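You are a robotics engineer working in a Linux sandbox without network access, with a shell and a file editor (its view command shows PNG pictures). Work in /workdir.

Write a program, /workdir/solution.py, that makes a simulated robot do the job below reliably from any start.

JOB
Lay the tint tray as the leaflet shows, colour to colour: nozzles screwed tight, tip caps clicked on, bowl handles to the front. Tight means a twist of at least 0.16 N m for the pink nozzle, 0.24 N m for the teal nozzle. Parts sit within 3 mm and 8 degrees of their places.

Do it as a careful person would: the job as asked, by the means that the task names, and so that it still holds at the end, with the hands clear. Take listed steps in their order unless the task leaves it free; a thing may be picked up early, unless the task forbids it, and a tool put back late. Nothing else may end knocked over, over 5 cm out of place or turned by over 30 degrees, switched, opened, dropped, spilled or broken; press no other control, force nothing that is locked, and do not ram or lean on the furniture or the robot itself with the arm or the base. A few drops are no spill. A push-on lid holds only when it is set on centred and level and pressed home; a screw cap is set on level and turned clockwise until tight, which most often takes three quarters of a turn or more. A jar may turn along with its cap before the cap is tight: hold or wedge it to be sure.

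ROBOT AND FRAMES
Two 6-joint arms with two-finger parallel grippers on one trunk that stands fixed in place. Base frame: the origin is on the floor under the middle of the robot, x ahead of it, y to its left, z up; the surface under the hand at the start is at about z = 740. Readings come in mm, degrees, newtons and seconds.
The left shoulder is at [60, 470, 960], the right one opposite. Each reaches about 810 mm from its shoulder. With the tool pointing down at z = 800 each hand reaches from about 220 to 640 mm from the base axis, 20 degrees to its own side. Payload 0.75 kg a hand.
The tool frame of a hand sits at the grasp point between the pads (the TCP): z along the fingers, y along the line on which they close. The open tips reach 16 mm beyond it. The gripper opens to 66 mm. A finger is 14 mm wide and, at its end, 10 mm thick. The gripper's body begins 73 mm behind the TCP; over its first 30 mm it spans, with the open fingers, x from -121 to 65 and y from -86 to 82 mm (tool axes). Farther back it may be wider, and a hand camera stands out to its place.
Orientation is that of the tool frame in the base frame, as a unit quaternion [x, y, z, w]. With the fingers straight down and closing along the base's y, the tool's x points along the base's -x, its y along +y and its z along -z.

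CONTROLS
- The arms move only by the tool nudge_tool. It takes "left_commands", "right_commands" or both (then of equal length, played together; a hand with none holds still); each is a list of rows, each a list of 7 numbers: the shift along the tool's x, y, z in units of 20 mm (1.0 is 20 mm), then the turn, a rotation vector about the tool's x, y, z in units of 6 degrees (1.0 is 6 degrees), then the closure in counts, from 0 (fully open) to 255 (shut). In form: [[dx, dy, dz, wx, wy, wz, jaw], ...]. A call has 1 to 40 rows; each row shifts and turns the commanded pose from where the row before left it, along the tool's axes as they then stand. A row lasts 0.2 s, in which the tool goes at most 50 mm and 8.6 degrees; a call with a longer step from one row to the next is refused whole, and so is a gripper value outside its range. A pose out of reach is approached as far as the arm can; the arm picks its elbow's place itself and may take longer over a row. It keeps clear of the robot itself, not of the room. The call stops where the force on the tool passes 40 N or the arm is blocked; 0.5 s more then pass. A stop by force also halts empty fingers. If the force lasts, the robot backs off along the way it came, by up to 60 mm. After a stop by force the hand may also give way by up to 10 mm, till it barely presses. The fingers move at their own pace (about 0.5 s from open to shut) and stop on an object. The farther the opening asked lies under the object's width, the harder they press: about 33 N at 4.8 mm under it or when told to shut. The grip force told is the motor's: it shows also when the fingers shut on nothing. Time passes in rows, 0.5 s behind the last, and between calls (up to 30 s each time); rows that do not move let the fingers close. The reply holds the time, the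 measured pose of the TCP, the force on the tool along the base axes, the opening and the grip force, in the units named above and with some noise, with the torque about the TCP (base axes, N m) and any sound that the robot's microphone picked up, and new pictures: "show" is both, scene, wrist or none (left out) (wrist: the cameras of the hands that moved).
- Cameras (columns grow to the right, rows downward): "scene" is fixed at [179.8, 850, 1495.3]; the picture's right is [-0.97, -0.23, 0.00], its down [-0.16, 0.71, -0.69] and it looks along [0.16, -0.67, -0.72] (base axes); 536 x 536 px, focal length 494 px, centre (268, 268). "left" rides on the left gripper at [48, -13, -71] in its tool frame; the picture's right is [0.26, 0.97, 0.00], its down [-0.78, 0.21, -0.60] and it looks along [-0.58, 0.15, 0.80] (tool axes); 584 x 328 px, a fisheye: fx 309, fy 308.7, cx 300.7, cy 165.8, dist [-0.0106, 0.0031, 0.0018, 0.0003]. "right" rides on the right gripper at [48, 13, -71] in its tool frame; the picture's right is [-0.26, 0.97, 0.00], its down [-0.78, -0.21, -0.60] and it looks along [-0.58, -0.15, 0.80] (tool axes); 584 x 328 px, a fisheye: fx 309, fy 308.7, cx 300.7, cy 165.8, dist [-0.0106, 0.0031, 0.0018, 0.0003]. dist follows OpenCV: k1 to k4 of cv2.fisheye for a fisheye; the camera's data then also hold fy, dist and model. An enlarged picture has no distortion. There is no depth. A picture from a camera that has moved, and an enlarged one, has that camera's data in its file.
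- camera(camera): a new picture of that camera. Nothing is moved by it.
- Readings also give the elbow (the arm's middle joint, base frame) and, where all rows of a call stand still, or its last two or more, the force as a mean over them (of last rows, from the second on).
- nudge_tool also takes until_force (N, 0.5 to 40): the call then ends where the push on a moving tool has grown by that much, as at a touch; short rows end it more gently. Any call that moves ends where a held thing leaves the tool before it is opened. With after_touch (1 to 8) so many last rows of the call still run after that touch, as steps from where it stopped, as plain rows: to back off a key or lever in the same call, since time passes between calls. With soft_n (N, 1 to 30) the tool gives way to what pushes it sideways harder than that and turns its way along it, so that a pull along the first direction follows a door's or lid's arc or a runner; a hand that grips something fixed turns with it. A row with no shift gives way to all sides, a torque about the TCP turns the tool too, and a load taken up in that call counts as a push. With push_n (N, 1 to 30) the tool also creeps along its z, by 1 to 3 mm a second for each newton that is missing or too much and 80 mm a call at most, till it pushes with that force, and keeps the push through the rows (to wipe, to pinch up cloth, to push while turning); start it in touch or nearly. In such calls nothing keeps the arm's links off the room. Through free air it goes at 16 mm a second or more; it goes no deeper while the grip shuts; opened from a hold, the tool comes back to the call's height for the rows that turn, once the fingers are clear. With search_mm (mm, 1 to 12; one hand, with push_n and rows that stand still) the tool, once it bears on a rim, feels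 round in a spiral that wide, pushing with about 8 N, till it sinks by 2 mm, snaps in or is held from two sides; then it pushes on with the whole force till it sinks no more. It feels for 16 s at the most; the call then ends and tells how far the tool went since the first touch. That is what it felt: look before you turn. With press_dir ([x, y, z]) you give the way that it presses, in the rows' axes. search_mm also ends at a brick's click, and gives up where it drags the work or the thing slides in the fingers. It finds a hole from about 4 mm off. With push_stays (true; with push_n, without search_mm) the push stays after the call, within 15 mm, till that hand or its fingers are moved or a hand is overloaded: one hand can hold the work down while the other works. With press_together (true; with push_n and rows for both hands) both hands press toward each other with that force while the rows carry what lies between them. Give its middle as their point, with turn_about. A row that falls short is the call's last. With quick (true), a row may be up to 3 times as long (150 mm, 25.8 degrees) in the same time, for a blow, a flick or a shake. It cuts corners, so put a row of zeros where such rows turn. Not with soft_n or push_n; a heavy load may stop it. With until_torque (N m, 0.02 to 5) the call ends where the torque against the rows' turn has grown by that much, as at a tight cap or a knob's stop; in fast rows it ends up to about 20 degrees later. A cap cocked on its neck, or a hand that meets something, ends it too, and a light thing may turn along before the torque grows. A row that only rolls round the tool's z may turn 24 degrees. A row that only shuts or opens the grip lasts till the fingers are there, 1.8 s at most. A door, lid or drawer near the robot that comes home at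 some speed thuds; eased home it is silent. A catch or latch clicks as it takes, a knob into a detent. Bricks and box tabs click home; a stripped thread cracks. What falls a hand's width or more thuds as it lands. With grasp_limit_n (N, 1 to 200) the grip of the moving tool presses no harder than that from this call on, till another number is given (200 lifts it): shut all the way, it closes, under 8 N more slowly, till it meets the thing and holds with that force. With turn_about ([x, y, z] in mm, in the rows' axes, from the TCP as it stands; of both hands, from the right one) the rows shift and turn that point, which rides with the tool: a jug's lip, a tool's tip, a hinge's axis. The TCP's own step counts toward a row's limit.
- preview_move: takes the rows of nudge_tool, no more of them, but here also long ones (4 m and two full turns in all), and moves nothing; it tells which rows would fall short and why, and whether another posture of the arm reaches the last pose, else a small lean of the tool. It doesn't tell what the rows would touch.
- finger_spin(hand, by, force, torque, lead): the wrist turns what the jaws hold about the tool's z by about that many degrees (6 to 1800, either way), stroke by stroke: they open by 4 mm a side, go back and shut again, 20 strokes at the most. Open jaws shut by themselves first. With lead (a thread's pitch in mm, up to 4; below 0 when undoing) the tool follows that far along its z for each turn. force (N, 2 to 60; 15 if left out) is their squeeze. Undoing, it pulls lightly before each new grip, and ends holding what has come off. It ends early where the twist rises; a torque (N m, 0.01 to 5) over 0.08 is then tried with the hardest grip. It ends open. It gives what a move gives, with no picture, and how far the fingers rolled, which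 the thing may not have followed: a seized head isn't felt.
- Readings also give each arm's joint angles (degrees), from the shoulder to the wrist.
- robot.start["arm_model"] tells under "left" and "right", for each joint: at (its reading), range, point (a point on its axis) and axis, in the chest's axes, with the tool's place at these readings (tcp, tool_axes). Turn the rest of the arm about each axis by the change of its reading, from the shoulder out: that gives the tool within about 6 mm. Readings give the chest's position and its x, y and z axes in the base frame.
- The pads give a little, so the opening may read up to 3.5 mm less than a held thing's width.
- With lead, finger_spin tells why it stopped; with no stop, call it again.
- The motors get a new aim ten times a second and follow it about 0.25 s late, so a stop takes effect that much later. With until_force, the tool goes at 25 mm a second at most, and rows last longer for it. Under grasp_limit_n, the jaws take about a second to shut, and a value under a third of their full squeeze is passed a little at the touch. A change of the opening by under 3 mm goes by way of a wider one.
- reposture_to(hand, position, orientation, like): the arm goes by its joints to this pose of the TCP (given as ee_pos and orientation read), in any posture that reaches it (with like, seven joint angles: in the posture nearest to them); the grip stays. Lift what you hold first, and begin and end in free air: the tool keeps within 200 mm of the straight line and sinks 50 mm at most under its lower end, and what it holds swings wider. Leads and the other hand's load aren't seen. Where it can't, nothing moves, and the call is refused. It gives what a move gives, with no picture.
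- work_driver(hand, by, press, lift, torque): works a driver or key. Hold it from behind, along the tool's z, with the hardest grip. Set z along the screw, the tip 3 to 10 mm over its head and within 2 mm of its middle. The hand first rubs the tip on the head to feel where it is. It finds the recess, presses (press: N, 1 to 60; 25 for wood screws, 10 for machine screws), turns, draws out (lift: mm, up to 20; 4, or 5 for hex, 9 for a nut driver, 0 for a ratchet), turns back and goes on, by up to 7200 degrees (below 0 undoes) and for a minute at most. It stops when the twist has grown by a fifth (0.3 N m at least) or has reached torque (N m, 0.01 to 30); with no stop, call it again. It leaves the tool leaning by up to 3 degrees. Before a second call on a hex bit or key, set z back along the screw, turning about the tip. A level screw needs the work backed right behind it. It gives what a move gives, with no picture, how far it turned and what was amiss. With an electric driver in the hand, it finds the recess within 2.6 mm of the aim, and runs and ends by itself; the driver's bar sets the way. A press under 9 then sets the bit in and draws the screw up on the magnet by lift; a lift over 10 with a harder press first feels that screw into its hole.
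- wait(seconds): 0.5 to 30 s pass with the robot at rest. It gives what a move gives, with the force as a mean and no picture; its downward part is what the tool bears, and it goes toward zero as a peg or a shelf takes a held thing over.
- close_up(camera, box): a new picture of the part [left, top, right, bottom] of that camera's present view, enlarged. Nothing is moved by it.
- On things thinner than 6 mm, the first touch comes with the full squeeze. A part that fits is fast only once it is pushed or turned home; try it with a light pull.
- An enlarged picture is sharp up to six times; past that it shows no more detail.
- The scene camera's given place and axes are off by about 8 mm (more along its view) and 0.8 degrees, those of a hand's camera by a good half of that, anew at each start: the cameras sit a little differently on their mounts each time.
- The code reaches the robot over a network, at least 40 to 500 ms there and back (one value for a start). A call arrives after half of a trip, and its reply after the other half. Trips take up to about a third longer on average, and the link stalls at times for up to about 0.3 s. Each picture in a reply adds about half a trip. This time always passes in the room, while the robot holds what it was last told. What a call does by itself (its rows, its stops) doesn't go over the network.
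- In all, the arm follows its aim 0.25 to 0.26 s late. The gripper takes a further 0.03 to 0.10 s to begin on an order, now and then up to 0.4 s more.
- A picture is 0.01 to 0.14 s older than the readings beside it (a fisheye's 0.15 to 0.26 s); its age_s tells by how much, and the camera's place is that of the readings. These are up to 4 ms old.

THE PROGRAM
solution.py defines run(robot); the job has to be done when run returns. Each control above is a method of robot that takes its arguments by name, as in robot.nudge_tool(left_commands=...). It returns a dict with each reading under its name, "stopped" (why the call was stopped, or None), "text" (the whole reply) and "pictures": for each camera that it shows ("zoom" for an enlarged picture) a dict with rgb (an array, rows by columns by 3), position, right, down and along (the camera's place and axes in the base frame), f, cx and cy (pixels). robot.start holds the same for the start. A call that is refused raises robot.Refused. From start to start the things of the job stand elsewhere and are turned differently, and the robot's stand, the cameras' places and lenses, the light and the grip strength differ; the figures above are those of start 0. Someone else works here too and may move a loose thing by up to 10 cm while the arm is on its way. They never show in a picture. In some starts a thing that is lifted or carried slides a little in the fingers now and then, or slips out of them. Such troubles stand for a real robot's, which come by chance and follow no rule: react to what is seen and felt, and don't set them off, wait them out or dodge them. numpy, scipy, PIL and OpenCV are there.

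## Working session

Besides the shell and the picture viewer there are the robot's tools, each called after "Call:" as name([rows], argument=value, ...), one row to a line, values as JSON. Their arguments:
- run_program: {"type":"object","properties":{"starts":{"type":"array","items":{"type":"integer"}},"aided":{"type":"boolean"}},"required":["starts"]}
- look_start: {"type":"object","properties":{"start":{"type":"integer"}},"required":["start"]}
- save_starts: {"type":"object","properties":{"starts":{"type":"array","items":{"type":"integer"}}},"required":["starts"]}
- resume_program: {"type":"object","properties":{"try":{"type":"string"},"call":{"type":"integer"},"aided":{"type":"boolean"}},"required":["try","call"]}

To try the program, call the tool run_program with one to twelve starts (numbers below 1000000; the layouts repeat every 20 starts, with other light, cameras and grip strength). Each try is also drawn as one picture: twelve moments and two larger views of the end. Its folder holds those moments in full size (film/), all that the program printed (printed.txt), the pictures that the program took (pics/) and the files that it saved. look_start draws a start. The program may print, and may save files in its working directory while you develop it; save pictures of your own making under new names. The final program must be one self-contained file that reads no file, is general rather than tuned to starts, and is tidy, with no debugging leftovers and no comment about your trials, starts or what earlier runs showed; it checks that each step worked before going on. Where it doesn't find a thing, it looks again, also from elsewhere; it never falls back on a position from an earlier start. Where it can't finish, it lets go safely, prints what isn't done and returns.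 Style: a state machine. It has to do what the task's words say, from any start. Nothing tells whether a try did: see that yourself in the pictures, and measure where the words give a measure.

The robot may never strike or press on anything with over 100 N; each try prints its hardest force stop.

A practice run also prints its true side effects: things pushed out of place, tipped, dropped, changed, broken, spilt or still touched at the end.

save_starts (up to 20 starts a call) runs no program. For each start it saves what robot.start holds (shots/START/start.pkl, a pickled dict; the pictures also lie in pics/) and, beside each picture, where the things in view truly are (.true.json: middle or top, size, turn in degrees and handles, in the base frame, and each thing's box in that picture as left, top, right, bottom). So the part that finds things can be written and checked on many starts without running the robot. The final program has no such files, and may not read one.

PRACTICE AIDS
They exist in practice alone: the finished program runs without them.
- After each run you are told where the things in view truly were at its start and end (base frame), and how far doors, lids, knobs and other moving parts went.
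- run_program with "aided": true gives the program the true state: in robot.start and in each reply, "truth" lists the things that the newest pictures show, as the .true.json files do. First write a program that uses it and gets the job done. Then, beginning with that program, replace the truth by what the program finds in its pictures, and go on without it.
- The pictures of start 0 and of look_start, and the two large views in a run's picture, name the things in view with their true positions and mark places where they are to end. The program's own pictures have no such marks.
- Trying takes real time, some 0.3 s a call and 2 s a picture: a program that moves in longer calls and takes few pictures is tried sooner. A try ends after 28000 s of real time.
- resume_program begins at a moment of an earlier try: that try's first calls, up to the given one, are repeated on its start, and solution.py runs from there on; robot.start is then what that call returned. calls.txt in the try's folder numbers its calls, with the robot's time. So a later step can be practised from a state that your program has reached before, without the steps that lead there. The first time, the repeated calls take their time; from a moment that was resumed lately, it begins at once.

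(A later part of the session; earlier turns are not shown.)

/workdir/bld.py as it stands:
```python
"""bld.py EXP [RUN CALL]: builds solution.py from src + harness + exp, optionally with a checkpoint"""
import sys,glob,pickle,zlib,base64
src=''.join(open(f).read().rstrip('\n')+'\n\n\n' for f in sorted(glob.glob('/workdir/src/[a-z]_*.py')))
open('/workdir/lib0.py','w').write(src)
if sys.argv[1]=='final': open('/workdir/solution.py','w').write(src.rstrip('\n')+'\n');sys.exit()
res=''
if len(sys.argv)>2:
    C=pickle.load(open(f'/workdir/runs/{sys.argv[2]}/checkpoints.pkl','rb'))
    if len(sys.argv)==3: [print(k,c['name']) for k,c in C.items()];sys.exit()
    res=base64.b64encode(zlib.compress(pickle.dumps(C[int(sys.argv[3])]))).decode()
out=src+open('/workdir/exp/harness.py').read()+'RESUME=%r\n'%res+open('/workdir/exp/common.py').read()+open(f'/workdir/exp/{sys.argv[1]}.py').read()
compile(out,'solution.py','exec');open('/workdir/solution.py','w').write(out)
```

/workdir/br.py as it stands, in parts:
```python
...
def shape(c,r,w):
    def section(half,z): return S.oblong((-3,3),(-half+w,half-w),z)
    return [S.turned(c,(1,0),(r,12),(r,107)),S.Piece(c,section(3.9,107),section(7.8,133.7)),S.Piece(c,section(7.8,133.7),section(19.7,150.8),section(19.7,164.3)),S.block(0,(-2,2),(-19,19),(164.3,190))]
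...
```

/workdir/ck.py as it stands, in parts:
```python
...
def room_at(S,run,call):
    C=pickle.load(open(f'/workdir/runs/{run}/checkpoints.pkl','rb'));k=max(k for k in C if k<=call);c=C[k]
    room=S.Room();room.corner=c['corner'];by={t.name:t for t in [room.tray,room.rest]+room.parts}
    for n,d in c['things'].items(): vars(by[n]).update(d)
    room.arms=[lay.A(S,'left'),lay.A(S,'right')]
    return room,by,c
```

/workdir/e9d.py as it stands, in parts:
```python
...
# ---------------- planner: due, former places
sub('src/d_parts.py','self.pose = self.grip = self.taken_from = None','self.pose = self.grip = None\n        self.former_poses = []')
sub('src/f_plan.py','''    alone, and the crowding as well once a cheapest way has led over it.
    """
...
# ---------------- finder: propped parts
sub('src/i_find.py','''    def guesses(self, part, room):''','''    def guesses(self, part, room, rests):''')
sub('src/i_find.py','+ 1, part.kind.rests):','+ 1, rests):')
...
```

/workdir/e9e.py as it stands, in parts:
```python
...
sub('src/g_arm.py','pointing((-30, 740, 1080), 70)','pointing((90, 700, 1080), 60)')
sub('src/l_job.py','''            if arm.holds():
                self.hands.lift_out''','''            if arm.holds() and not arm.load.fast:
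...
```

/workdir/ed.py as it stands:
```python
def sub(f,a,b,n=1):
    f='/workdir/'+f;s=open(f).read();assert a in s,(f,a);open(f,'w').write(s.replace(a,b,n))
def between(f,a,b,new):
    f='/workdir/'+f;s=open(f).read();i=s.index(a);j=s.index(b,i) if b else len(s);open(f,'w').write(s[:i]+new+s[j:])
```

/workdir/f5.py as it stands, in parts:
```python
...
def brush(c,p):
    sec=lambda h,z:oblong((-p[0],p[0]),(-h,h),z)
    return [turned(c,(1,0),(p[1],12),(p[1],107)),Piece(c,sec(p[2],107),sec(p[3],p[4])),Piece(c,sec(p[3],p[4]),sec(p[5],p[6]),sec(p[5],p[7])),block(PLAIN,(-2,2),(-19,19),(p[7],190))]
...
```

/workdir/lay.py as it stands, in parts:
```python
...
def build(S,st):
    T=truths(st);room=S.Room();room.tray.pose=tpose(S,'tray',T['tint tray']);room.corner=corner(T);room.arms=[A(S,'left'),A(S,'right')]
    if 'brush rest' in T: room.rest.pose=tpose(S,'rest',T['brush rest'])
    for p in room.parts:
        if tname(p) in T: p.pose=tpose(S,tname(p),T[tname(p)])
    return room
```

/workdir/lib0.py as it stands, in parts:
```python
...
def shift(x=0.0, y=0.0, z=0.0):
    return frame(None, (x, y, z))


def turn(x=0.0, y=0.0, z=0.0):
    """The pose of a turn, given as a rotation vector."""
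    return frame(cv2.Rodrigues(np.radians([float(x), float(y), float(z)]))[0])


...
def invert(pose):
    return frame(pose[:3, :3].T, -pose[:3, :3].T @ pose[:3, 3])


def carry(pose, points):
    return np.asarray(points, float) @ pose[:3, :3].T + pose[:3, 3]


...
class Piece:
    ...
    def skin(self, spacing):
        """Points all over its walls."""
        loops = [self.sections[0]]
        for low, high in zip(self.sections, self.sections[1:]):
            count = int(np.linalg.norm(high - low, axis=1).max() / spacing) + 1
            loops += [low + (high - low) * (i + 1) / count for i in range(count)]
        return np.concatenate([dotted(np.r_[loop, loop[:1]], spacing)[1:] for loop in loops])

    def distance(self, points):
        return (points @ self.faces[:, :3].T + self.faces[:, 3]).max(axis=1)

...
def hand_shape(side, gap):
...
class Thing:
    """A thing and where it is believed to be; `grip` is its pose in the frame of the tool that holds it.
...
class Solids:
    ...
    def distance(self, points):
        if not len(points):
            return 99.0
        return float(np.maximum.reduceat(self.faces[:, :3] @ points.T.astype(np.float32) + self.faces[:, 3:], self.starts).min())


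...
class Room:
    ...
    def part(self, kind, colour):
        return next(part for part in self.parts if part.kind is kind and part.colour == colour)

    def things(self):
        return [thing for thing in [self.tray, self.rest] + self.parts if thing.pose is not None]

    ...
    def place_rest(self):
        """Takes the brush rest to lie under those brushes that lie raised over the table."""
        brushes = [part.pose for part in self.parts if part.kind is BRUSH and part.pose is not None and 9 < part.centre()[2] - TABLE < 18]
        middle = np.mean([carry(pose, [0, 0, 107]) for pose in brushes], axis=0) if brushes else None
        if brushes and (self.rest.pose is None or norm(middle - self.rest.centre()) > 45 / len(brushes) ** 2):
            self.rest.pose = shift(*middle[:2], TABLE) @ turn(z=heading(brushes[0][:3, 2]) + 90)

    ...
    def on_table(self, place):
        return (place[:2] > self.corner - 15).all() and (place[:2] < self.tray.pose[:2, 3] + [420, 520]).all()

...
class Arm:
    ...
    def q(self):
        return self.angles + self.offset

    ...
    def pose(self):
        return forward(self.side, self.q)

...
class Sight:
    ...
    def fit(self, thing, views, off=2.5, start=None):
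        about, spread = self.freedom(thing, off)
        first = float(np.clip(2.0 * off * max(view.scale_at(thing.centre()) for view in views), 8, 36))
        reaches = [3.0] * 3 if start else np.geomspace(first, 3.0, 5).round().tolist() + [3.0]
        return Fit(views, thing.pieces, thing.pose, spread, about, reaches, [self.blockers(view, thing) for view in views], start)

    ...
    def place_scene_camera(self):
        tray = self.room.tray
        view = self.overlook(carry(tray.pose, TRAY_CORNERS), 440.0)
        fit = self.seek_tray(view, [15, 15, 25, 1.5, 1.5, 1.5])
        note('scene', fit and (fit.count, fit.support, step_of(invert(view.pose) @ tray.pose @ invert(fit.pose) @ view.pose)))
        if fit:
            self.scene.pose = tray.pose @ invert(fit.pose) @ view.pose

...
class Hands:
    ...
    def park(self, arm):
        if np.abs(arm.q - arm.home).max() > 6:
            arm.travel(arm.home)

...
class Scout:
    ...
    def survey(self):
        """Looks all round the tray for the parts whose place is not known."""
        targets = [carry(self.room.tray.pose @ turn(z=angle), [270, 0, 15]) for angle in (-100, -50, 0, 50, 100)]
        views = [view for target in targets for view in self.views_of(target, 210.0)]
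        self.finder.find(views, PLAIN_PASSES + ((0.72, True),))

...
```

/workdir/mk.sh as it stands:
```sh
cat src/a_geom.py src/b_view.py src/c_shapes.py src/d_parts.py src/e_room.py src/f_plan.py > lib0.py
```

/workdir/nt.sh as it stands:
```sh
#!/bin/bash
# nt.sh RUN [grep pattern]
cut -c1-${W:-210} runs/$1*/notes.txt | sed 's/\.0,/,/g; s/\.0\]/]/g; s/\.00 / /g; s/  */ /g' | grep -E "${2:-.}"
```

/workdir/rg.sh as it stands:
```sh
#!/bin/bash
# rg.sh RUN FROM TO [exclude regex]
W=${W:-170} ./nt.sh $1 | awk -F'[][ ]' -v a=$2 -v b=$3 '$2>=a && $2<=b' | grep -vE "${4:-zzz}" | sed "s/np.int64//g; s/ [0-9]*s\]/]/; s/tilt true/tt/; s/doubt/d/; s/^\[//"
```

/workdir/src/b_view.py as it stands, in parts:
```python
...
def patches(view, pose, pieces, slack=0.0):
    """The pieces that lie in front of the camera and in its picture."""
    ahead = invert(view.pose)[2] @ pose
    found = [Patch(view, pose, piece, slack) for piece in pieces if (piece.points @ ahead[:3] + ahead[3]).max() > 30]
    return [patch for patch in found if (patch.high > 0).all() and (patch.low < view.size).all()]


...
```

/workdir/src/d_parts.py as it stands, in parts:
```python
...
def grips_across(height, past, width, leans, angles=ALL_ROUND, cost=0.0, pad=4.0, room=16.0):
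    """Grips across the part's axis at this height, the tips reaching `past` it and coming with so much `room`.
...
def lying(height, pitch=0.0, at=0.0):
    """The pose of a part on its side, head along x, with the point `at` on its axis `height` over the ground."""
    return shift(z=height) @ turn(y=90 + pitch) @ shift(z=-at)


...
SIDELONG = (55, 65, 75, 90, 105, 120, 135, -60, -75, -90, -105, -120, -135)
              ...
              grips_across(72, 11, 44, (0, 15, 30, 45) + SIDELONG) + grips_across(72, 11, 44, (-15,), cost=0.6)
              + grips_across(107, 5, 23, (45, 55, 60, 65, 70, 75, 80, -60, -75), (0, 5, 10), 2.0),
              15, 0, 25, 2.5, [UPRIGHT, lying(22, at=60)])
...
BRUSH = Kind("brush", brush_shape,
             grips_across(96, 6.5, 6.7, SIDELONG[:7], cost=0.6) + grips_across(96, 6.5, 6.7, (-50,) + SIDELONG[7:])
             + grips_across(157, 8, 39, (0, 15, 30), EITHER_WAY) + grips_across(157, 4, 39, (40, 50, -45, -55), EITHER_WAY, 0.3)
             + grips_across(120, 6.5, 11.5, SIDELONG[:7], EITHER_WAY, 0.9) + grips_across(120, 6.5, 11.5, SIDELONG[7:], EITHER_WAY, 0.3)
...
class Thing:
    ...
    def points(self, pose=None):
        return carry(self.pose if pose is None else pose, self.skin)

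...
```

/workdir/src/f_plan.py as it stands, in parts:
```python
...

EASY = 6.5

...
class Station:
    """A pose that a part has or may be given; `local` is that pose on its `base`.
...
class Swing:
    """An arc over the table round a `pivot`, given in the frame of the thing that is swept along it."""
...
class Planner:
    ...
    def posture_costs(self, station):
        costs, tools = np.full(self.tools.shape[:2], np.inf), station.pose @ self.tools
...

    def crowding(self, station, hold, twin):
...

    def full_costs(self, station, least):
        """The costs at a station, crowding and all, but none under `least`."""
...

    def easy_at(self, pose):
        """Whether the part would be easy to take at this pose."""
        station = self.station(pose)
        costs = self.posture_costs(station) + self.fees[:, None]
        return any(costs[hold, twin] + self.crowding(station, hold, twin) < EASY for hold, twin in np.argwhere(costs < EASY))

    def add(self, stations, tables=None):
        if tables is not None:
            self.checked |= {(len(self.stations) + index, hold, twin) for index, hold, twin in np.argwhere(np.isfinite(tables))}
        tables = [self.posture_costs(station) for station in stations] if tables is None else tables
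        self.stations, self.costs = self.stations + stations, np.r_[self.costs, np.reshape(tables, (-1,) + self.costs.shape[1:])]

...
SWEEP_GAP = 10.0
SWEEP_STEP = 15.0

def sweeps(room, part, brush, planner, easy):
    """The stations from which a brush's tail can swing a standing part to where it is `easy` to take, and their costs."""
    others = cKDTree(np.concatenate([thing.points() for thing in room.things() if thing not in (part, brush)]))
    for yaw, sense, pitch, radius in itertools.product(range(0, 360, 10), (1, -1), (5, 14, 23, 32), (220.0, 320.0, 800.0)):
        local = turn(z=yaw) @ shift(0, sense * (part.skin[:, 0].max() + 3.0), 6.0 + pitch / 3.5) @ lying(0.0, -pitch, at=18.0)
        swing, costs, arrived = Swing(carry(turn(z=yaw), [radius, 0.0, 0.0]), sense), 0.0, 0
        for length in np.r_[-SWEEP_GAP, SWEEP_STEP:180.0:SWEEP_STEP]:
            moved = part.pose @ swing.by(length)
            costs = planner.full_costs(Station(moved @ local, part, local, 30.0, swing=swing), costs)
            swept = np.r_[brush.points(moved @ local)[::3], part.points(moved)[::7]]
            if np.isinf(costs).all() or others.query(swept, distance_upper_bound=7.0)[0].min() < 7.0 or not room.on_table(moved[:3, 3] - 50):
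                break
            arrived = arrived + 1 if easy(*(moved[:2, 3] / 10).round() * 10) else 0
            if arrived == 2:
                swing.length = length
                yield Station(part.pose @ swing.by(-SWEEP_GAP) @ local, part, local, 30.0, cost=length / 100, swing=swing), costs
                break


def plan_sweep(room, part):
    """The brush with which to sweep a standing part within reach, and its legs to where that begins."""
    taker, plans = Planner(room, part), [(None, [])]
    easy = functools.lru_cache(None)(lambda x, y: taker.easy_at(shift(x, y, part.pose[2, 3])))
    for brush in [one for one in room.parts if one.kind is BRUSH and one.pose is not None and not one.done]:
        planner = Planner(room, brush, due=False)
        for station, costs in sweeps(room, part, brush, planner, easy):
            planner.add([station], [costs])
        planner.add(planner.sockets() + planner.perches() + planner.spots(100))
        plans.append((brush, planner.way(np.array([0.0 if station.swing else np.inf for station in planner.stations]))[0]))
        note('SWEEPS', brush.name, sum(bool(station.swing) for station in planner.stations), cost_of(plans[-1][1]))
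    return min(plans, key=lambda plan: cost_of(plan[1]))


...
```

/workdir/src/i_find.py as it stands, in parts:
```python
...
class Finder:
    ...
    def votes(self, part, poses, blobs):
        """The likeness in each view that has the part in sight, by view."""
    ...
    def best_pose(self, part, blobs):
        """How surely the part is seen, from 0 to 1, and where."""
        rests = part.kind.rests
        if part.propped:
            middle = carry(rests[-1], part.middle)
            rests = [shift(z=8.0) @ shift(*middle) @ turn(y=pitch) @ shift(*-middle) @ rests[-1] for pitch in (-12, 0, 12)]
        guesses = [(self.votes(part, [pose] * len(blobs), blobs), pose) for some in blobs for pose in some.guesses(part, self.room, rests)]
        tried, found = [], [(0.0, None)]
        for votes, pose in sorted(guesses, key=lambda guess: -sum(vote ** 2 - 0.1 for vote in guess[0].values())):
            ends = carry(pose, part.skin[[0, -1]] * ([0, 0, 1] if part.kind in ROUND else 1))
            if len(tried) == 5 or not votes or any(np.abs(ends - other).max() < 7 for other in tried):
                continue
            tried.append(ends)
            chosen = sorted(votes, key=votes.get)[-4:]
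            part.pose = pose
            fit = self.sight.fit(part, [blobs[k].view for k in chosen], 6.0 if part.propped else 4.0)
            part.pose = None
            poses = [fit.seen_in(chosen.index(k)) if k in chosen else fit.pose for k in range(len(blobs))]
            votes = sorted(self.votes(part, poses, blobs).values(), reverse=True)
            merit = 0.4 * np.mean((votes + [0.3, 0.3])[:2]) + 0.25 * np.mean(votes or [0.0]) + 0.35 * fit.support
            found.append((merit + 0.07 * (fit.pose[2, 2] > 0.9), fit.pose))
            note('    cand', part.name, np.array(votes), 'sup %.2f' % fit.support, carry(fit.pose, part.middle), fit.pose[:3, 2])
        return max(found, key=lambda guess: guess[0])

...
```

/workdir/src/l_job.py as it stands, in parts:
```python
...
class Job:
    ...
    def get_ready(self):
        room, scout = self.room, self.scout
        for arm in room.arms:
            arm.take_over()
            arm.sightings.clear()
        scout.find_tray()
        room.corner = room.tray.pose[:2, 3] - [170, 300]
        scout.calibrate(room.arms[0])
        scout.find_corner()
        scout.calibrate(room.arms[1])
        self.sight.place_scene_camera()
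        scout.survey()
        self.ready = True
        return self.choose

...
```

```bash
cd /workdir; ./rg.sh 034_start34 118 176 "cand|STATE|find " | grep -v "fit [pt].* \(nozzle\|tip cap\|tube\|bowl\|bottle\)" | cut -c1-150; echo; ./rg.sh 034_start30 237 260 "cand|STATE|find "| cut -c1-170; python ov.py t 400 3 034_start34 126 135 144; cat ov.py | head -20
```

```text
118] gap 5.90
124] fit teal brush weak n [43] sup 0.38 moved [-0.55 -0.14 -0.09] 0.3deg d 0.9 err [-2.21 4.47 0.01] tt 89 mine 90.3
126] fit teal brush OK n [43] sup 0.44 moved [-0.31 -0.47 -0.1 ] 0.3deg d 0.9 err [-4.74 1.14 -0.61] tt 88 mine 89.8
126] fit tray DENIED n [51] sup 0.28 moved [-0.13 0.26 -0.26] 0.1deg d 2.1 err [-1.96 -0.16 0.51] tt 0 mine 0.2
126] TROUBLE the tray is not where it was
133] fit tray OK n [ 75 79 153] sup 0.56 moved [ 0.46 0.71 -0.41] 0.3deg d 1.4 err [-1.49 0.55 0.1 ] tt 0 mine 0.1
133] fit pink brush OK n [20 45 45] sup 0.57 moved [-0.66 0.73 0.26] 0.8deg d 2.0 err [-2.68 -0.76 0.67] tt 90 mine 90.1
133] PLAN teal brush [('left', 59, (0), 5.3, array([ 38., -156., 22.]))]
135] fit teal brush OK n [42] sup 0.45 moved [ 0.07 -0.09 0.06] 0.1deg d 0.9 err [-3.96 0.92 0.44] tt 88 mine 89.8
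135] fit tray DENIED n [54] sup 0.29 moved [-0.31 -0.7 -0.13] 0.1deg d 2.1 err [-1.49 0.55 0.1 ] tt 0 mine 0.1
135] TROUBLE the tray is not where it was
142] fit tray OK n [ 80 157 81] sup 0.59 moved [ 0.1 -0.03 -0.17] 0.1deg d 1.4 err [-1.39 0.52 -0.07] tt 0 mine 0.1
142] fit pink brush OK n [41 57 44] sup 0.77 moved [-0.25 -0.14 0.07] 0.5deg d 1.8 err [-2.93 -0.9 0.74] tt 90 mine 90.2
142] seated? pink nozzle 0 0.00
142] PLAN teal brush [('left', 59, (0), 5.3, array([ 38., -156., 22.]))]
144] fit teal brush OK n [45] sup 0.48 moved [ 0.05 -0.09 -0.01] 0.1deg d 0.9 err [-4.42 0.54 0.3 ] tt 88 mine 89.8
144] fit tray DENIED n [54] sup 0.28 moved [-0.47 -0.87 -0.12] 0.1deg d 2.1 err [-1.39 0.52 -0.07] tt 0 mine 0.1
144] TROUBLE the tray is not where it was
151] fit tray OK n [134 80 54] sup 0.69 moved [-0.14 -0.21 -0.12] 0.1deg d 1.4 err [-1.53 0.31 -0.19] tt 0 mine 0.1
151] fit pink brush OK n [10 40 35] sup 0.59 moved [-0.1 -0.28 0.07] 0.3deg d 2.2 err [-3.02 -1.18 0.82] tt 90 mine 90.1
151] seated? pink nozzle 0 0.00
151] PLAN teal brush [('left', 59, (0), 5.3, array([ 38., -156., 22.]))]
153] fit teal brush OK n [47] sup 0.70 moved [ 0.02 -0.13 -0.05] 0.1deg d 0.9 err [-4.61 0.49 0.66] tt 88 mine 89.7
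155] fit teal brush OK n [36] sup 0.64 moved [-0.01 -0.04 -0.02] 0.1deg d 0.9 err [-3.74 1.25 0.08] tt 88 mine 90.0
156] fit tray OK n [120] sup 0.97 moved [ 0.03 -0.07 -0.96] 0.2deg d 0.4 err [-1.5 0.24 -1.15] tt 0 mine 0.2
156] fit tray OK n [133] sup 0.88 moved [ 0.04 -0.07 -0.01] 0.0deg d 0.3 err [-1.45 0.17 -1.16] tt 0 mine 0.2
160] miss [ 0.96 0.73 -0.4 ] 9
161] fit teal brush weak n [40] sup 0.38 moved [-0.19 -0.36 -0.06] 0.4deg d 0.9 err [-4.19 1. 0.6 ] tt 88 mine 89.5
162] fit tray OK n [137] sup 0.95 moved [-0.1 -0.1 -0. ] 0.2deg d 0.4 err [-1.55 0.07 -1.17] tt 0 mine 0.3
162] fit tray OK n [126] sup 0.94 moved [ 0.04 0.06 -0.1 ] 0.0deg d 0.4 err [-1.52 0.13 -1.26] tt 0 mine 0.3
165] miss [0.33 0.21 0.37] 3
166] pushed [-3.1 7.7 10. ] [387.89 -41.14 773.31]
167] HOP 0 0 height 1.47
174] fit tray OK n [225] sup 0.97 moved [-0.25 0.13 0.09] 0.2deg d 0.3 err [-1.77 0.26 -1.17] tt 0 mine 0.3
175] fit teal brush OK n [90] sup 0.98 moved [ 0.09 -0.49 0.67] 0.4deg d 1.4 err [-3.2 0.43 0.37] tt 90 mine 90.5
175] placed teal brush False 87.80
175] PLAN pink bottle [('right', 3, (135), 2.6, 'F')]

237] fit teal brush OK n [102] sup 0.96 moved [-2.65 0.97 -0.22] 1.0deg d 1.3 err [-3.95 4.38 -0.85] tt 90 mine 89.4
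237] placed teal brush False 63.47
237] PLAN pink bottle [('left', 25, (315), 6.2, 'F')]
239] fit pink bottle OK n [37] sup 1 moved [ 1.4 0.18 -0.19] 0.2deg d 1.4 err [ 1.14 11.9 -0.26] tt 0 mine 0.4
239] fit pink nozzle weak n [8] sup 1 moved [ 1.53 0.75 -0.13] 0.0deg d 1.5 err [ 0.46 5.47 -0.02] tt 0 mine 0.0
239] fit teal nozzle weak n [0] sup 0 moved [ 0. -0. 0.] 0.0deg d 4.4 err [ 2.81 8.35 -0.4 ] tt 0 mine 0.1
239] fit pink tip cap weak n [0] sup 0 moved [0. 0. 0.] 0.0deg d 4.4 err [-1.18 6.55 -0.08] tt 0 mine 0.1
239] fit teal tip cap weak n [0] sup 0 moved [0. 0. 0.] 0.0deg d 4.4 err [ 3.39 6.61 -0.17] tt 0 mine 0.0
241] fit pink bottle OK n [132] sup 1 moved [ 0.96 -0.76 0.31] 0.4deg d 0.4 err [ 2.1 11.15 0.05] tt 0 mine 0.1
247] fit pink bottle OK n [139] sup 1 moved [0.41 0.13 0.04] 0.1deg d 0.3 err [ 2.51 11.28 0.09] tt 0 mine 0.2
257] miss [ 1.5 -0.88 3.45] 19
258] gap 0.00
258] TROUBLE the fingers did not close on the pink bottle
"""ov.py OUT SIZE COLS RUN calls... RUN calls...: views with the fitted outlines (negative call: plain)"""
import sys,numpy as np,cv2,lib0 as S
from lg import *
room=S.Room();by={t.name:t for t in [room.tray,room.rest]+room.parts};ims=[];want=[]
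for a in sys.argv[4:]:
    if 'start' in a: L=load(a);continue
    n=int(a);want.append(n)
    e=next(e for e in L if e['tag']=='view' and e['n']==abs(n));v=fullview(e,S);im=v.rgb.copy()
    for k,d in e['state']['things'].items(): vars(by[k]).update(d)
    if n>0:
        for f in L:
            if f['tag']=='fit' and n in f['views']:
                t=by[f['name']];overlay(S,v,f['pose'],t.pieces,im,S.Sight.blockers(type("X",(),dict(room=room)),v,t))
    ims.append(im)
mont(ims,'pics/'+sys.argv[1]+'.png',int(sys.argv[3]),int(sys.argv[2]),want)
```

View /workdir/pics/t.png

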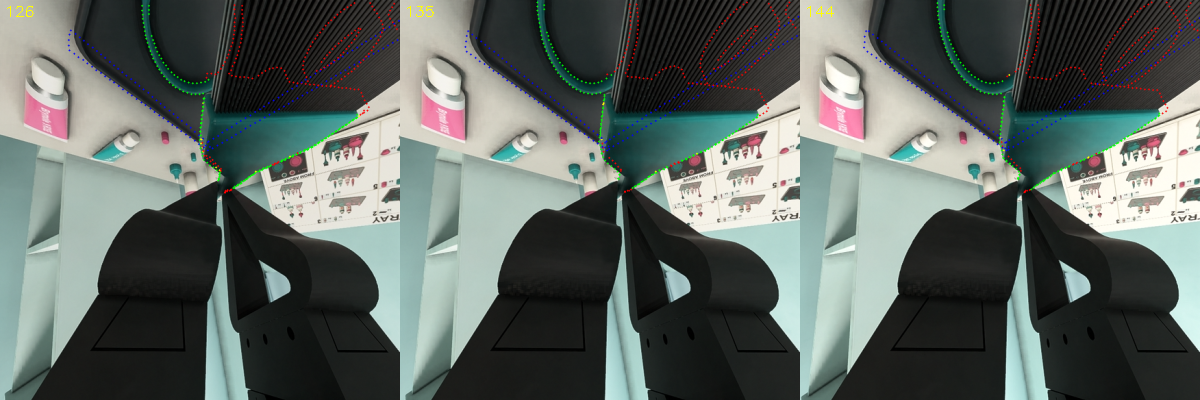

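```bash
cd /workdir; export OMP_NUM_THREADS=1 OPENBLAS_NUM_THREADS=1; ./rg.sh 034_start38 168 193 "cand|STATE|find |fit [pt].* (nozzle|tip cap|tube|bowl|bottle)" | cut -c1-150; ./rg.sh 034_start38 370 378 "cand|STATE|find |swept";  ./rg.sh 034_start38 474 485 "cand|STATE|find |fit [pt].* (nozzle|tip cap|tube|bowl)" | cut -c1-150; python bld.py z2 034_start32; python bld.py z2; cat p4.py; python ov.py t 420 2 034_start31 -41 034_start30 556
```

```text
168] placed teal bottle True 0.00
168] SWEEPS pink brush 24 6.31
168] SWEEPS teal brush 24 6.43
168] PLAN pink bottle [('left', 34, (180), 6.3, array([ 60., -140., 7.])), ('right', 42, (0), 3.3, array([-26., 14., 6.]))]
170] fit tray OK n [226] sup 0.95 moved [-0.4 -0.18 0.56] 0.2deg d 0.4 err [-3.25 1.25 0.15] tt 0 mine 0.2
170] fit pink brush OK n [77] sup 1 moved [-0.44 -1.1 0.82] 0.4deg d 2.0 err [-3.31 -0.3 0.6 ] tt 90 mine 90.0
172] fit pink brush OK n [105] sup 0.98 moved [-0.66 -0.63 -0.08] 0.2deg d 1.2 err [-3.97 -0.92 0.51] tt 90 mine 90.0
176] fit pink brush OK n [100] sup 0.98 moved [ 0.51 0.78 -0.7 ] 0.5deg d 1.2 err [-3.46 -0.14 -0.19] tt 90 mine 89.9
185] miss [-0.08 -0.03 0.59] 26
186] gap 5.50
192] fit pink brush OK n [85] sup 0.93 moved [ 3.24 4.22 -0.16] 10.4deg d 2.1 err [-3.31 -0.8 -0.42] tt 100 mine 100.4
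192] TROUBLE the pink brush sits askew in the fingers
370] text: taken
377] fit pink brush OK n [149] sup 0.84 moved [ 0.15 -0.05 -0.02] 0.2deg d 0.8 err [-2.35 2.79 -0.92] tt 58 mine 58.5
377] fit pink bottle weak n [0] sup 0 moved [0. 0. 0.] 0.0deg d 8.6 err [-17.27 4.86 -1.51] tt 0 mine 0.5
377] PLAN pink brush [('right', 59, (0), 8, array([ 60., -140., 7.])), ('left', 19, (0), 6, array([-10., 183., 22.]))]
474] fit pink brush OK n [80] sup 1 moved [ 0.28 3.48 -0.32] 0.4deg d 1.6 err [-3.52 2.2 -0.72] tt 90 mine 90.1
474] placed pink brush False 1.41
474] PLAN pink bottle [('right', 22, (200), 7.4, 'F')]
477] fit pink bottle DENIED n [7] sup 0.12 moved [-1.74 -1.63 -0.63] 0.0deg d 2.7 err [-17.27 4.86 -1.51] tt 0 mine 0.5
477] TROUBLE the pink bottle is not where it was
484] fit tray weak n [0 0 0] sup 0 moved [-0. 0. 0.] 0.0deg d 4.4 err [-2.84 1.19 -0.26] tt 0 mine 0.1
484] fit pink bottle DENIED n [ 9 12 6] sup 0.21 moved [ 2.48 -0.35 0.57] 0.1deg d 2.3 err [-17.27 4.86 -1.51] tt 0 mine 0.5
484] fit teal bottle weak n [0 0 0] sup 0 moved [-0. 0. -0.] 0.0deg d 4.5 err [-2.84 0.9 -0.02] tt 0 mine 0.3
484] fit pink brush weak n [0 0 0] sup 0 moved [ 0. -0. 0.] 0.0deg d 11.0 err [-3.52 2.2 -0.72] tt 90 mine 90.1
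484] fit teal brush OK n [31 45 49] sup 1 moved [-0.01 -0.73 -0.07] 0.5deg d 2.0 err [-3.98 3.85 -0.37] tt 90 mine 90.3
484] seated? pink tip cap 1 0.07
484] SWEEPS pink brush 63 2.96
484] SWEEPS teal brush 74 5.29
484] PLAN pink bottle [('left', 46, (180), 3, array([-28., -13., 6.]))]
62 choose teal brush
145 choose pink bottle
210 choose teal bottle
217 choose pink brush
223 choose pink brush
295 choose teal brush
357 choose teal brush
364 choose teal brush
import sys,numpy as np,lib0 as S,dbg,ck,lay
def explain(room,p):
    for arm in room.arms:
        res=[];near=[]
        for gi,g in enumerate(p.kind.grips):
            for a in g.angles:
                tool=p.pose@S.turn(z=a)@g.pose
                if tool[2,2]>.1 or abs(tool[2,1])>.65: continue
                Q=S.approach(arm.side,tool,32)
                if np.isnan(Q).any(): continue
                m=np.minimum(Q-S.JOINT_LOW,S.JOINT_HIGH-Q).min(axis=0)
                w=min(dbg.why(S,room,arm,q,round(g.opening),[p]) for q in Q)
                (res if m.min()>0 else near).append((round(float(w[0]),1),w[1],gi,a,'j%d %.0f'%(m.argmin(),m.min())))
        print('  ',arm.side,len(res),*sorted(res)[::-1][:3],'\n      beyond',len(near),*sorted([n for n in near if n[0]>-3],key=lambda n:-float(n[4].split()[1]))[:3])
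if __name__=='__main__':
  for run,call,name in zip(*[iter(sys.argv[1:])]*3):
    room,by,c=ck.room_at(S,run,int(call));p=by[name];st=int(run.split('start')[1])%20
    print('==',run,name,p.centre().round(),p.pose[:3,2].round(2),'corner',room.corner.round(),lay.corner(lay.truths(st)),'tray',room.tray.pose[:2,3].round());explain(room,p)Traceback (most recent call last):
  File "/workdir/ov.py", line 8, in <module>
    e=next(e for e in L if e['tag']=='view' and e['n']==abs(n));v=fullview(e,S);im=v.rgb.copy()
                                                                  ~~~~~~~~^^^^^
  File "/workdir/lg.py", line 42, in fullview
    v=toview(e,S);d=e['state']['arms'][e['side']];P=S.forward(e['side'],d['angles']+d['offset'])
                    ~~~~~~~~~~~~~~~~~~^^^^^^^^^^^
KeyError: 'scene'
```

View /workdir/pics/t.png

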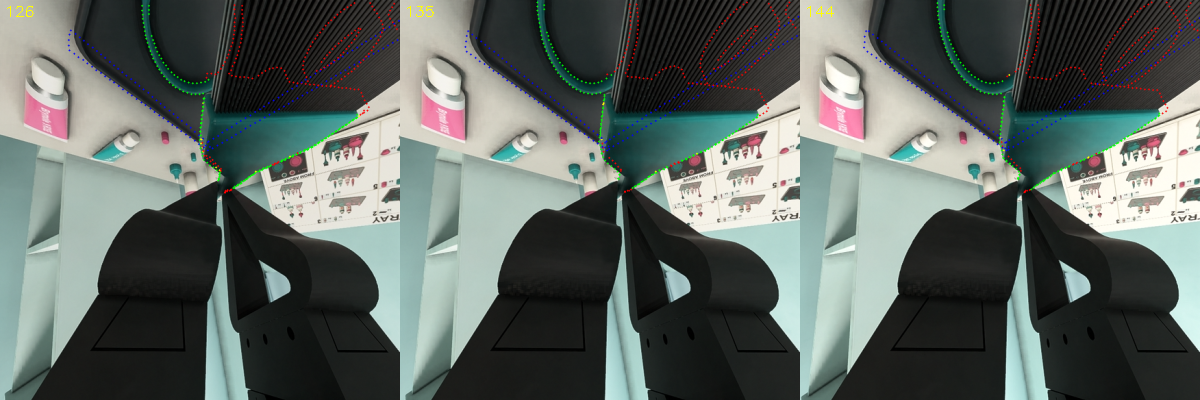

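```bash
cd /workdir; export OMP_NUM_THREADS=1 OPENBLAS_NUM_THREADS=1; sed -i "s/^    v=toview(e,S);d=e\['state'\]/    if e['side']=='scene': return toview(e,S)\n&/" lg.py; python ov.py t 420 2 034_start31 -41 034_start30 556; python p4.py 034_start32 62 'pink brush' 034_start32 210 'pink brush' | sed 's/np.float64//g' | cut -c1-330; python - <<'EOF'
import lib0 as S,ck,numpy as np,lay
np.set_printoptions(precision=1,suppress=True)
room,by,c=ck.room_at(S,'034_start32',62);r=lay.build(S,12)
for n in ('pink brush','teal brush'):
    p=by[n];print(n,p.pose[:3,3],p.pose[:3,2].round(2).tolist(),p.pose[:3,0].round(2).tolist(),next(q for q in r.parts if q.name==n).pose[:3,3])
print(room.rest.pose[:3,3],r.rest.pose[:3,3]);room.place_rest();print(room.rest.pose[:3,3])
for k in S.LEAFLET:
    bad=[]
    for i,g in enumerate(k.grips):
        for a in g.angles:
            if a>=k.period: continue
            P=S.carry(S.invert(S.turn(z=a)@g.pose),S.Thing('',k.shape(1)).skin)
            d=min(pc.distance(P).min() for s in('left','right') for pc in S.hand_shape(s,40)[2:])
            if d<6: bad.append((i,a,round(d)))
    print(k.name,bad)
EOF
```

```text
== 034_start32 pink brush [592.  82. 747.] [-0.16 -0.99 -0.  ] corner [ 283. -270.] [ 280. -270.] tray [401. 106.]
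   left 19 (-3.5, 'fingA-table', 49, 15, 'j1 4') (-4.5, 'fingA-table', 50, 15, 'j1 9') (-4.6, 'fingA-table', 4, 15, 'j1 2') 
      beyond 8 (-1.3, 'fingA-table', 42, 20, 'j1 -1') (-1.6, 'fingA-table', 51, 0, 'j1 -6') (-1.6, 'fingA-table', 52, 0, 'j1 -6')
   right 0 
      beyond 4
== 034_start32 pink brush [594.  88. 747.] [-0.16 -0.99 -0.  ] corner [ 283. -270.] [ 280. -270.] tray [402. 111.]
   left 21 (-2.9, 'rail-pink bottle', 49, 15, 'j1 5') (-3.8, 'fingA-table', 50, 15, 'j1 9') (-4.3, 'rail-pink bottle', 11, 195, 'j1 4') 
      beyond 8 (-0.9, 'fingA-table', 51, 0, 'j1 -4') (-0.9, 'fingA-table', 52, 0, 'j1 -5') (-1.6, 'fingB-brush rest', 6, 0, 'j1 -13')
   right 0 
      beyond 3
pink brush [607.6 176.2 747. ] [-0.16, -0.99, -0.0] [0.03, -0.0, -1.0] [599.2 185.1 753.5]
teal brush [621.8 -46.1 753.7] [0.16, 0.99, -0.01] [-0.01, -0.0, -1.0] [621.8 -40.1 753.5]
[639.1  59.5 740. ] [611.  73. 740.]
[639.1  59.5 740. ]
bottle [(10, 0, 2)]
nozzle []
tip cap []
tube []
brush [(6, 0, 5), (6, 15, 5), (6, 30, 5), (6, 45, 5), (6, 60, 6), (6, 75, 6), (6, 90, 6), (6, 105, 6), (6, 120, 6), (6, 135, 5), (6, 150, 5), (6, 165, 5), (7, 30, 4), (7, 45, 2), (7, 60, 0), (7, 75, -2), (7, 90, -1), (7, 105, -2), (7, 120, -1), (7, 135, 1), (7, 150, 4), (27, 0, 4), (43, 40, 5), (43, 140, 4)]
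bowl []
```

View /workdir/pics/t.png

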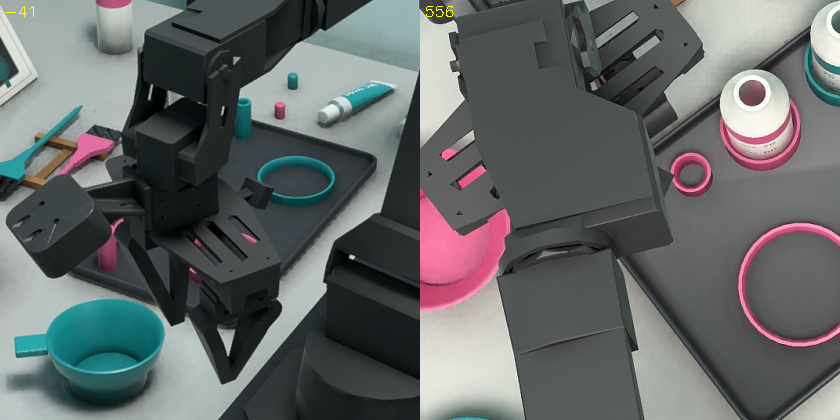

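```bash
cd /workdir; grep -h "pink brush" runs/034_start32/notes.txt | sed 's/  */ /g' | cut -c1-170 | head -24; grep -h "cand teal brush" runs/034_start32/notes.txt | sed 's/  */ /g' | cut -c1-170 | head -5; for s in 30 31 38 34; do grep -h "cand .* brush" runs/034_start$s/notes.txt | sed 's/  */ /g' | cut -c1-150 | awk '$0 ~ /sup (0.[89]|1)/' | head -6;done; cat fi.py
```

```text
[62 145s] cand pink brush [0.89 0.88 0.87 0.82 0.62 0.39 0.28] sup 1.00 [587.12 83.17 753.15] [-0.16 -0.99 -0. ]
[62 145s] cand pink brush [0.86 0.83 0.79 0.65 0.44 0.3 ] sup 0.90 [595.55 87.55 745.03] [-0.15 -0.99 -0.01]
[62 145s] cand pink brush [0.87 0.85 0.85 0.83 0.5 0.42] sup 1.00 [592.47 82.37 746.65] [-0.16 -0.99 -0. ]
[62 145s] cand pink brush [0.87 0.85 0.82 0.81 0.45 0.39 0.35] sup 0.97 [589.75 80.61 746.57] [-0.16 -0.99 -0. ]
[62 145s] cand pink brush [0.47 0.26 0.24 0.21 0.15 0.11] sup 0.52 [602.4 154.95 745.62] [ 0.16 0.99 -0.01]
[62 145s] find pink brush 0.84 0.87
[62 145s] STATE plan pink brush
[62 145s] STATE choose pink brush
[65 187s] fit pink brush weak n [0] sup 0.00 moved [0. 0. 0.] 0.0deg doubt 11.0 err [ 6.47 -8.63 -6.35] tilt true 90 mine 90.1
[91 216s] fit pink brush OK n [91] sup 1.00 moved [-4.67 4.09 -0.34] 0.1deg doubt 2.6 err [ 1.8 -4.54 -6.68] tilt true 90 mine 90.1
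[170 301s] fit pink brush OK n [16] sup 0.94 moved [5.82 1.57 0.96] 0.3deg doubt 3.0 err [ 7.63 -2.98 -5.72] tilt true 90 mine 90.2
[210 340s] STATE plan pink brush
[210 340s] PLAN pink brush []
[210 340s] TROUBLE there is no way to carry the pink brush
[210 340s] STATE recover pink brush
[217 368s] fit pink brush OK n [51 44 80] sup 0.99 moved [-5.3 -5.55 2.48] 1.0deg doubt 1.8 err [ 2.33 -8.53 -3.24] tilt true 90 mine 89.7
[217 368s] STATE choose pink brush
[217 368s] STATE plan pink brush
[217 368s] PLAN pink brush []
[217 368s] TROUBLE there is no way to carry the pink brush
[217 368s] STATE recover pink brush
[223 391s] fit pink brush OK n [43 51 82] sup 0.99 moved [-0.61 -0.12 1.36] 0.7deg doubt 1.7 err [ 1.72 -8.65 -1.88] tilt true 90 mine 89.9
[223 391s] STATE choose pink brush
[226 410s] fit pink brush OK n [44] sup 1.00 moved [-0.03 0.98 0.35] 0.9deg doubt 2.4 err [ 1.69 -7.67 -1.53] tilt true 90 mine 89.7
[62 145s] cand teal brush [0.92 0.89 0.88 0.87 0.48] sup 0.97 [637.14 47.66 753.18] [ 0.16 0.99 -0.01]
[62 145s] cand teal brush [0.93 0.91 0.87 0.66 0.34] sup 0.88 [639.79 45.94 746.11] [ 0.16 0.99 -0. ]
[62 145s] cand teal brush [0.92 0.88 0.87 0.73 0.52] sup 0.88 [642.45 48.05 746.54] [ 0.16 0.99 -0. ]
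[62 145s] cand teal brush [0.9 0.89 0.78 0.65 0.35] sup 0.80 [645.11 55.11 745.48] [ 0.16 0.99 -0.01]
[62 145s] cand teal brush [0.92 0.9 0.86 0.85 0.47] sup 0.88 [636.89 49.4 753.83] [ 0.16 0.99 -0. ]
[60 155s] cand pink brush [0.89 0.89 0.89 0.87 0.75] sup 0.99 [478.39 214.77 753.71] [-0.02 -1. 0. ]
[60 155s] cand pink brush [0.89 0.89 0.87 0.82 0.81] sup 0.97 [477.51 213.49 754.32] [-0.02 -1. 0. ]
[60 155s] cand teal brush [0.92 0.89 0.83 0.5 ] sup 0.95 [531.76 187.17 753.15] [ 0.02 1. -0. ]
[62 154s] cand pink brush [0.94 0.89 0.88 0.87 0.74 0.67 0.61] sup 1.00 [570.23 182.32 753.34] [ 0.06 -1. -0.01]
[62 154s] cand pink brush [0.9 0.88 0.85 0.75 0.64 0.53 0.27] sup 0.92 [574.17 184.52 745.26] [ 0.06 -1. 0. ]
[62 154s] cand pink brush [0.9 0.87 0.82 0.81 0.73 0.66 0.32] sup 0.92 [573.07 179.61 747.02] [ 0.06 -1. 0.01]
[62 154s] cand pink brush [0.93 0.9 0.88 0.85 0.78 0.66 0.64] sup 0.99 [570.83 181.45 753.57] [ 0.06 -1. -0. ]
[62 154s] cand teal brush [0.93 0.92 0.9 0.88 0.59 0.53] sup 0.96 [626.53 158.98 753.54] [-0.06 1. 0. ]
[62 154s] cand teal brush [0.92 0.9 0.89 0.73 0.48 0.2 ] sup 0.88 [631.41 162.86 745.06] [-0.06 1. 0. ]
[62 152s] cand pink brush [0.93 0.86 0.86 0.82 0.8 0.66] sup 0.98 [519.24 156.84 752.87] [ 0.03 -1. -0. ]
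[62 152s] cand pink brush [0.86 0.86 0.83 0.83 0.66] sup 0.98 [519.05 159.13 752.84] [ 0.03 -1. -0. ]
[62 152s] cand pink brush [0.91 0.87 0.84 0.81 0.69 0.59] sup 0.99 [522.04 156.71 747.14] [ 0.03 -1. 0. ]
[62 152s] cand pink brush [0.8 0.79 0.79 0.76 0.58 0.47] sup 0.83 [521.15 149.15 745.79] [ 0.03 -1. 0.01]
[62 152s] cand pink brush [0.9 0.84 0.83 0.82 0.66 0.62] sup 0.97 [520.62 155.02 747.24] [ 0.03 -1. 0.01]
[62 152s] cand teal brush [0.94 0.93 0.89 0.76 0.7 0.59 0.52] sup 0.92 [573.97 132.48 752.89] [-0.03 1. -0. ]
[62 164s] cand pink brush [0.91 0.91 0.87 0.86 0.83] sup 0.98 [575.57 84.59 753.61] [ 0.11 -0.99 -0. ]
[62 164s] cand pink brush [0.89 0.87 0.86 0.64 0.28 0.18] sup 0.90 [584.75 84.74 744.98] [ 0.11 -0.99 0. ]
[62 164s] cand pink brush [0.9 0.89 0.84 0.84 0.7 0.55] sup 0.95 [577.65 82.38 748.15] [ 0.11 -0.99 -0. ]
[62 164s] cand teal brush [0.92 0.91 0.89 0.87 0.83 0.81 0.69] sup 1.00 [632.37 63.67 753.78] [-0.11 0.99 -0. ]
[62 164s] cand teal brush [0.93 0.91 0.89 0.89 0.87 0.82 0.74] sup 0.94 [633.43 65.26 753.43] [-0.11 0.99 -0. ]
[62 164s] cand teal brush [0.93 0.9 0.87 0.53 0.24 0.21 0.09] sup 0.88 [644.34 68.33 744.64] [-0.12 0.99 0. ]
import sys,os,time,numpy as np,lib0 as S
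from lg import *
from lay import *
np.set_printoptions(precision=2,suppress=True)
V=os.environ.get('V')
S.note=lambda *a:V and any(V in str(x) for x in a[:2]) and print(*a)
for r in sys.argv[1:]:
    E=[e for e in load(r) if e['tag']=='view' and e['side']];views=[fullview(e,S) for e in E];T={}
    for v in views: v.doubt=1.5
    T=truths(int(r.split('start')[1])%20)
    room=S.Room();room.tray.pose=E[0]['state']['things']['tray']['pose'];true=tpose(S,'tray',T['tint tray']);room.corner=E[0]['state']['corner']
    c=S.find_corner(views[:4],room.tray.pose);t=time.time();S.Finder(room,S.Sight(room)).find(views)
    o=[]
    for p in room.parts:
        if p.pose is None: o.append(p.name+' MISSING');continue
        if tname(p) not in T: continue
        w=room.tray.pose@S.invert(true)@tpose(S,tname(p),T[tname(p)]);d=S.norm(p.centre()-S.carry(w,p.middle))
        a=S.angle_between(w[:3,0 if p.kind is S.BOWL else 2],p.pose[:3,0 if p.kind is S.BOWL else 2])
        o.append('%.0f/%.0f'%(d,a) if d<6 and a<6 else '%s %.0f/%.0f'%(p.name,d,a))
    print(r[4:],'corner',None if c is None else (c+(true-room.tray.pose)[:2,3]).round(),' '.join(o),'%.0fs'%(time.time()-t),flush=True)
```

```bash
cd /workdir; cat > e9f.py <<'EOF'
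from ed import *
sub('src/b_view.py','+ ahead[3]).max() > 30]','+ ahead[3]).max() > 5]')
sub('src/i_find.py','merit + 0.07 * (fit.pose[2, 2] > 0.9)','merit + 0.07 * (fit.pose[2, 2] > 0.9) - 0.01 * abs(fit.x[2]) * (not part.propped)')
sub('src/i_find.py','0.25 * np.mean(votes or [0.0])','0.25 * np.mean(votes[:5] or [0.0])')
sub('src/d_parts.py','''grips_across(96, 6.5, 6.7, (-50,) + SIDELONG[7:])
''','''grips_across(96, 6.5, 6.7, SIDELONG[7:])
             + grips_across(96, 6.5, 6.7, (-50,), (0, 15, 30, 150, 165))
''')
sub('src/d_parts.py','grips_across(107, 5, 23,','grips_across(107, 7, 23,')
between('src/f_plan.py','    def easy_at','    def add(','''    def ease_at(self, pose):
        """The cost of the best hold if the part stood at this pose, up to that of a hard one."""
        station, best = self.station(pose), HARD
        costs = self.posture_costs(station) + self.fees[:, None]
        for hold, twin in sorted(np.argwhere(costs < best).tolist(), key=lambda entry: costs[tuple(entry)]):
            if costs[hold, twin] < best:
                best = min(best, costs[hold, twin] + self.crowding(station, hold, twin))
        return best

''')
sub('src/f_plan.py','EASY = 6.5','HARD = 7.0')
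between('src/f_plan.py','def sweeps(','def plan_sweep','''def sweeps(room, part, brush, planner, ease):
    """The stations from which a brush's tail can swing a standing part to where it is easier to take, and their costs."""
    others = cKDTree(np.concatenate([thing.points() for thing in room.things() if thing not in (part, brush)]))
    for yaw, sense, pitch, radius in itertools.product(range(0, 360, 10), (1, -1), (5, 14, 23, 32), (220.0, 320.0, 800.0)):
        touch = shift(0, sense * (part.skin[:, 0].max() + 3.0), 4.5 + 22.0 * np.sin(np.radians(pitch)))
        local, pivot = turn(z=yaw) @ touch @ lying(0.0, -pitch, at=22.0), carry(turn(z=yaw), [radius, 0.0, 0.0])
        costs, eases, best = 0.0, [HARD], HARD
        for length in np.r_[-SWEEP_GAP, SWEEP_STEP:180.0:SWEEP_STEP]:
            swing = Swing(pivot, sense, length)
            moved = part.pose @ swing.by(length)
            costs = planner.full_costs(Station(moved @ local, part, local, 30.0, swing=swing), costs)
            swept = np.r_[brush.points(moved @ local)[::3], part.points(moved)[::7]]
            blocked = others.query(swept, distance_upper_bound=8.0)[0].min() < 7.0 or not room.on_table(moved[:3, 3] - 50)
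            if best < 3.0 or blocked or np.isinf(costs).all():
                break
            eases.append(ease(*(moved[:2, 3] / 10).round() * 10))
            if max(eases[-2:]) < best - 0.3:
                best = max(eases[-2:])
                yield Station(part.pose @ swing.by(-SWEEP_GAP) @ local, part, local, 30.0, cost=best + length / 100, swing=swing), costs


''')
sub('src/f_plan.py','easy = functools.lru_cache(None)(lambda x, y: taker.easy_at(','ease = functools.lru_cache(None)(lambda x, y: taker.ease_at(')
sub('src/f_plan.py','planner, easy):\n            planner.add','planner, ease):\n            planner.add')
sub('src/l_job.py','''        self.sight.place_scene_camera()
        scout.survey()
''','''        self.hands.park(room.arms[1])
        self.sight.place_scene_camera()
        scout.survey()
''')
EOF
python e9f.py; python bld.py z1; export OMP_NUM_THREADS=1 OPENBLAS_NUM_THREADS=1; sed -i '/^    sh=lambda/,$d' p6.py; (timeout 560 python p6.py 10 11 > o1.txt 2>&1 & timeout 560 python p6.py 18 15 > o2.txt 2>&1; wait); cat o1.txt o2.txt | sed 's/array//g; s/np.float64//g'; grep -l "left the tool\|thud" runs/*/notes.txt; ./rg.sh 033_start9 655 680 "cand|find " | cut -c1-160 | tail -14
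```

```text
SWEEPS pink brush 141 10.97173645378394
SWEEPS teal brush 146 8.758696536639949
10 teal brush [('left', 13, 180, 8.8, True, ([388., 334., 747.]), -180, 90, None), ('left', 14, 0, 5.8, False, ([ 639., -123.,  744.]), -22, 32, (320.0, (150.0), ([652.,  65.])))] 109s
SWEEPS pink brush 62 12.4135256628768
SWEEPS teal brush 66 10.418853718786352
11 teal brush [('left', 13, 165, 10.4, True, ([437., 300., 747.]), -180, 90, None), ('left', 14, 180, 6.7, False, ([722., -91., 744.]), -59, 32, (800.0, (105.0), ([ 588., -139.])))] 78s
SWEEPS pink brush 45 14.738189282093211
SWEEPS teal brush 45 10.288288099017436
18 teal brush [('left', 13, 180, 10.3, True, ([442., 282., 747.]), -180, 90, None), ('left', 14, 0, 7.3, False, ([ 716., -128.,  744.]), -38, 32, (320.0, (105.0), ([ 601., -212.])))] 86s
SWEEPS pink brush 146 11.325175729744771
SWEEPS teal brush 151 8.543651311376141
15 teal brush [('left', 13, 180, 8.5, True, ([386., 291., 747.]), -180, 90, None), ('left', 14, 0, 5.6, False, ([ 609., -132.,  744.]), -22, 32, (320.0, (105.0), ([624.,  11.])))] 186s
runs/033_start8/notes.txt
runs/033_start9/notes.txt
655] STATE pick teal tube
658] fit tray OK n [159] sup 0.90 moved [ 0.71 0.05 -0.24] 0.3deg d 0.6 err [ 2.43 -1.86 -0.6 ] tt 0 mine 0.1
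658] fit pink brush weak n [9] sup 1 moved [-0.42 -0.73 0.46] 0.8deg d 5.3 err [ 0.93 -0.32 0.82] tt 90 mine 89.6
658] fit teal brush OK n [66] sup 0.92 moved [ 1.4 1.2 -0.05] 0.4deg d 3.5 err [ 3.99 -1.33 -2.4 ] tt 90 mine 90.6
658] fit pink bowl OK n [39] sup 0.95 moved [ 0.16 0.3 -0.17] 0.1deg d 1.7 err [ 3.72 -2.07 -0.23] tt 0 mine 0.1
659] fit teal tube OK n [98] sup 0.96 moved [-0.21 -1.53 -0.51] 1.7deg d 0.6 err [ 1.88 -2.94 -2.03] tt 0 mine 0.9
663] fit teal tube OK n [100] sup 0.90 moved [ 0.28 -0.11 0.2 ] 0.0deg d 0.5 err [ 2.16 -3.05 -1.83] tt 0 mine 1.0
665] miss [-0.28 -0.38 0.18] 17
666] gap 36.50
671] fit teal tube OK n [102] sup 0.91 moved [0.93 0.23 0.15] 0.2deg d 0.3 err [ 2.64 -2.46 -2.08] tt 0 mine 1.1
671] STATE place teal tube
672] text: heard: thud, thud | stopped in row 9 (left hand): the held thing left the tool; the commanded pose is now the measured one
673] TROUBLE the left arm was stopped: stopped in row 9 (left hand): the held thing left the tool; the commanded pose is now the measured one
673] STATE recover teal tube
```

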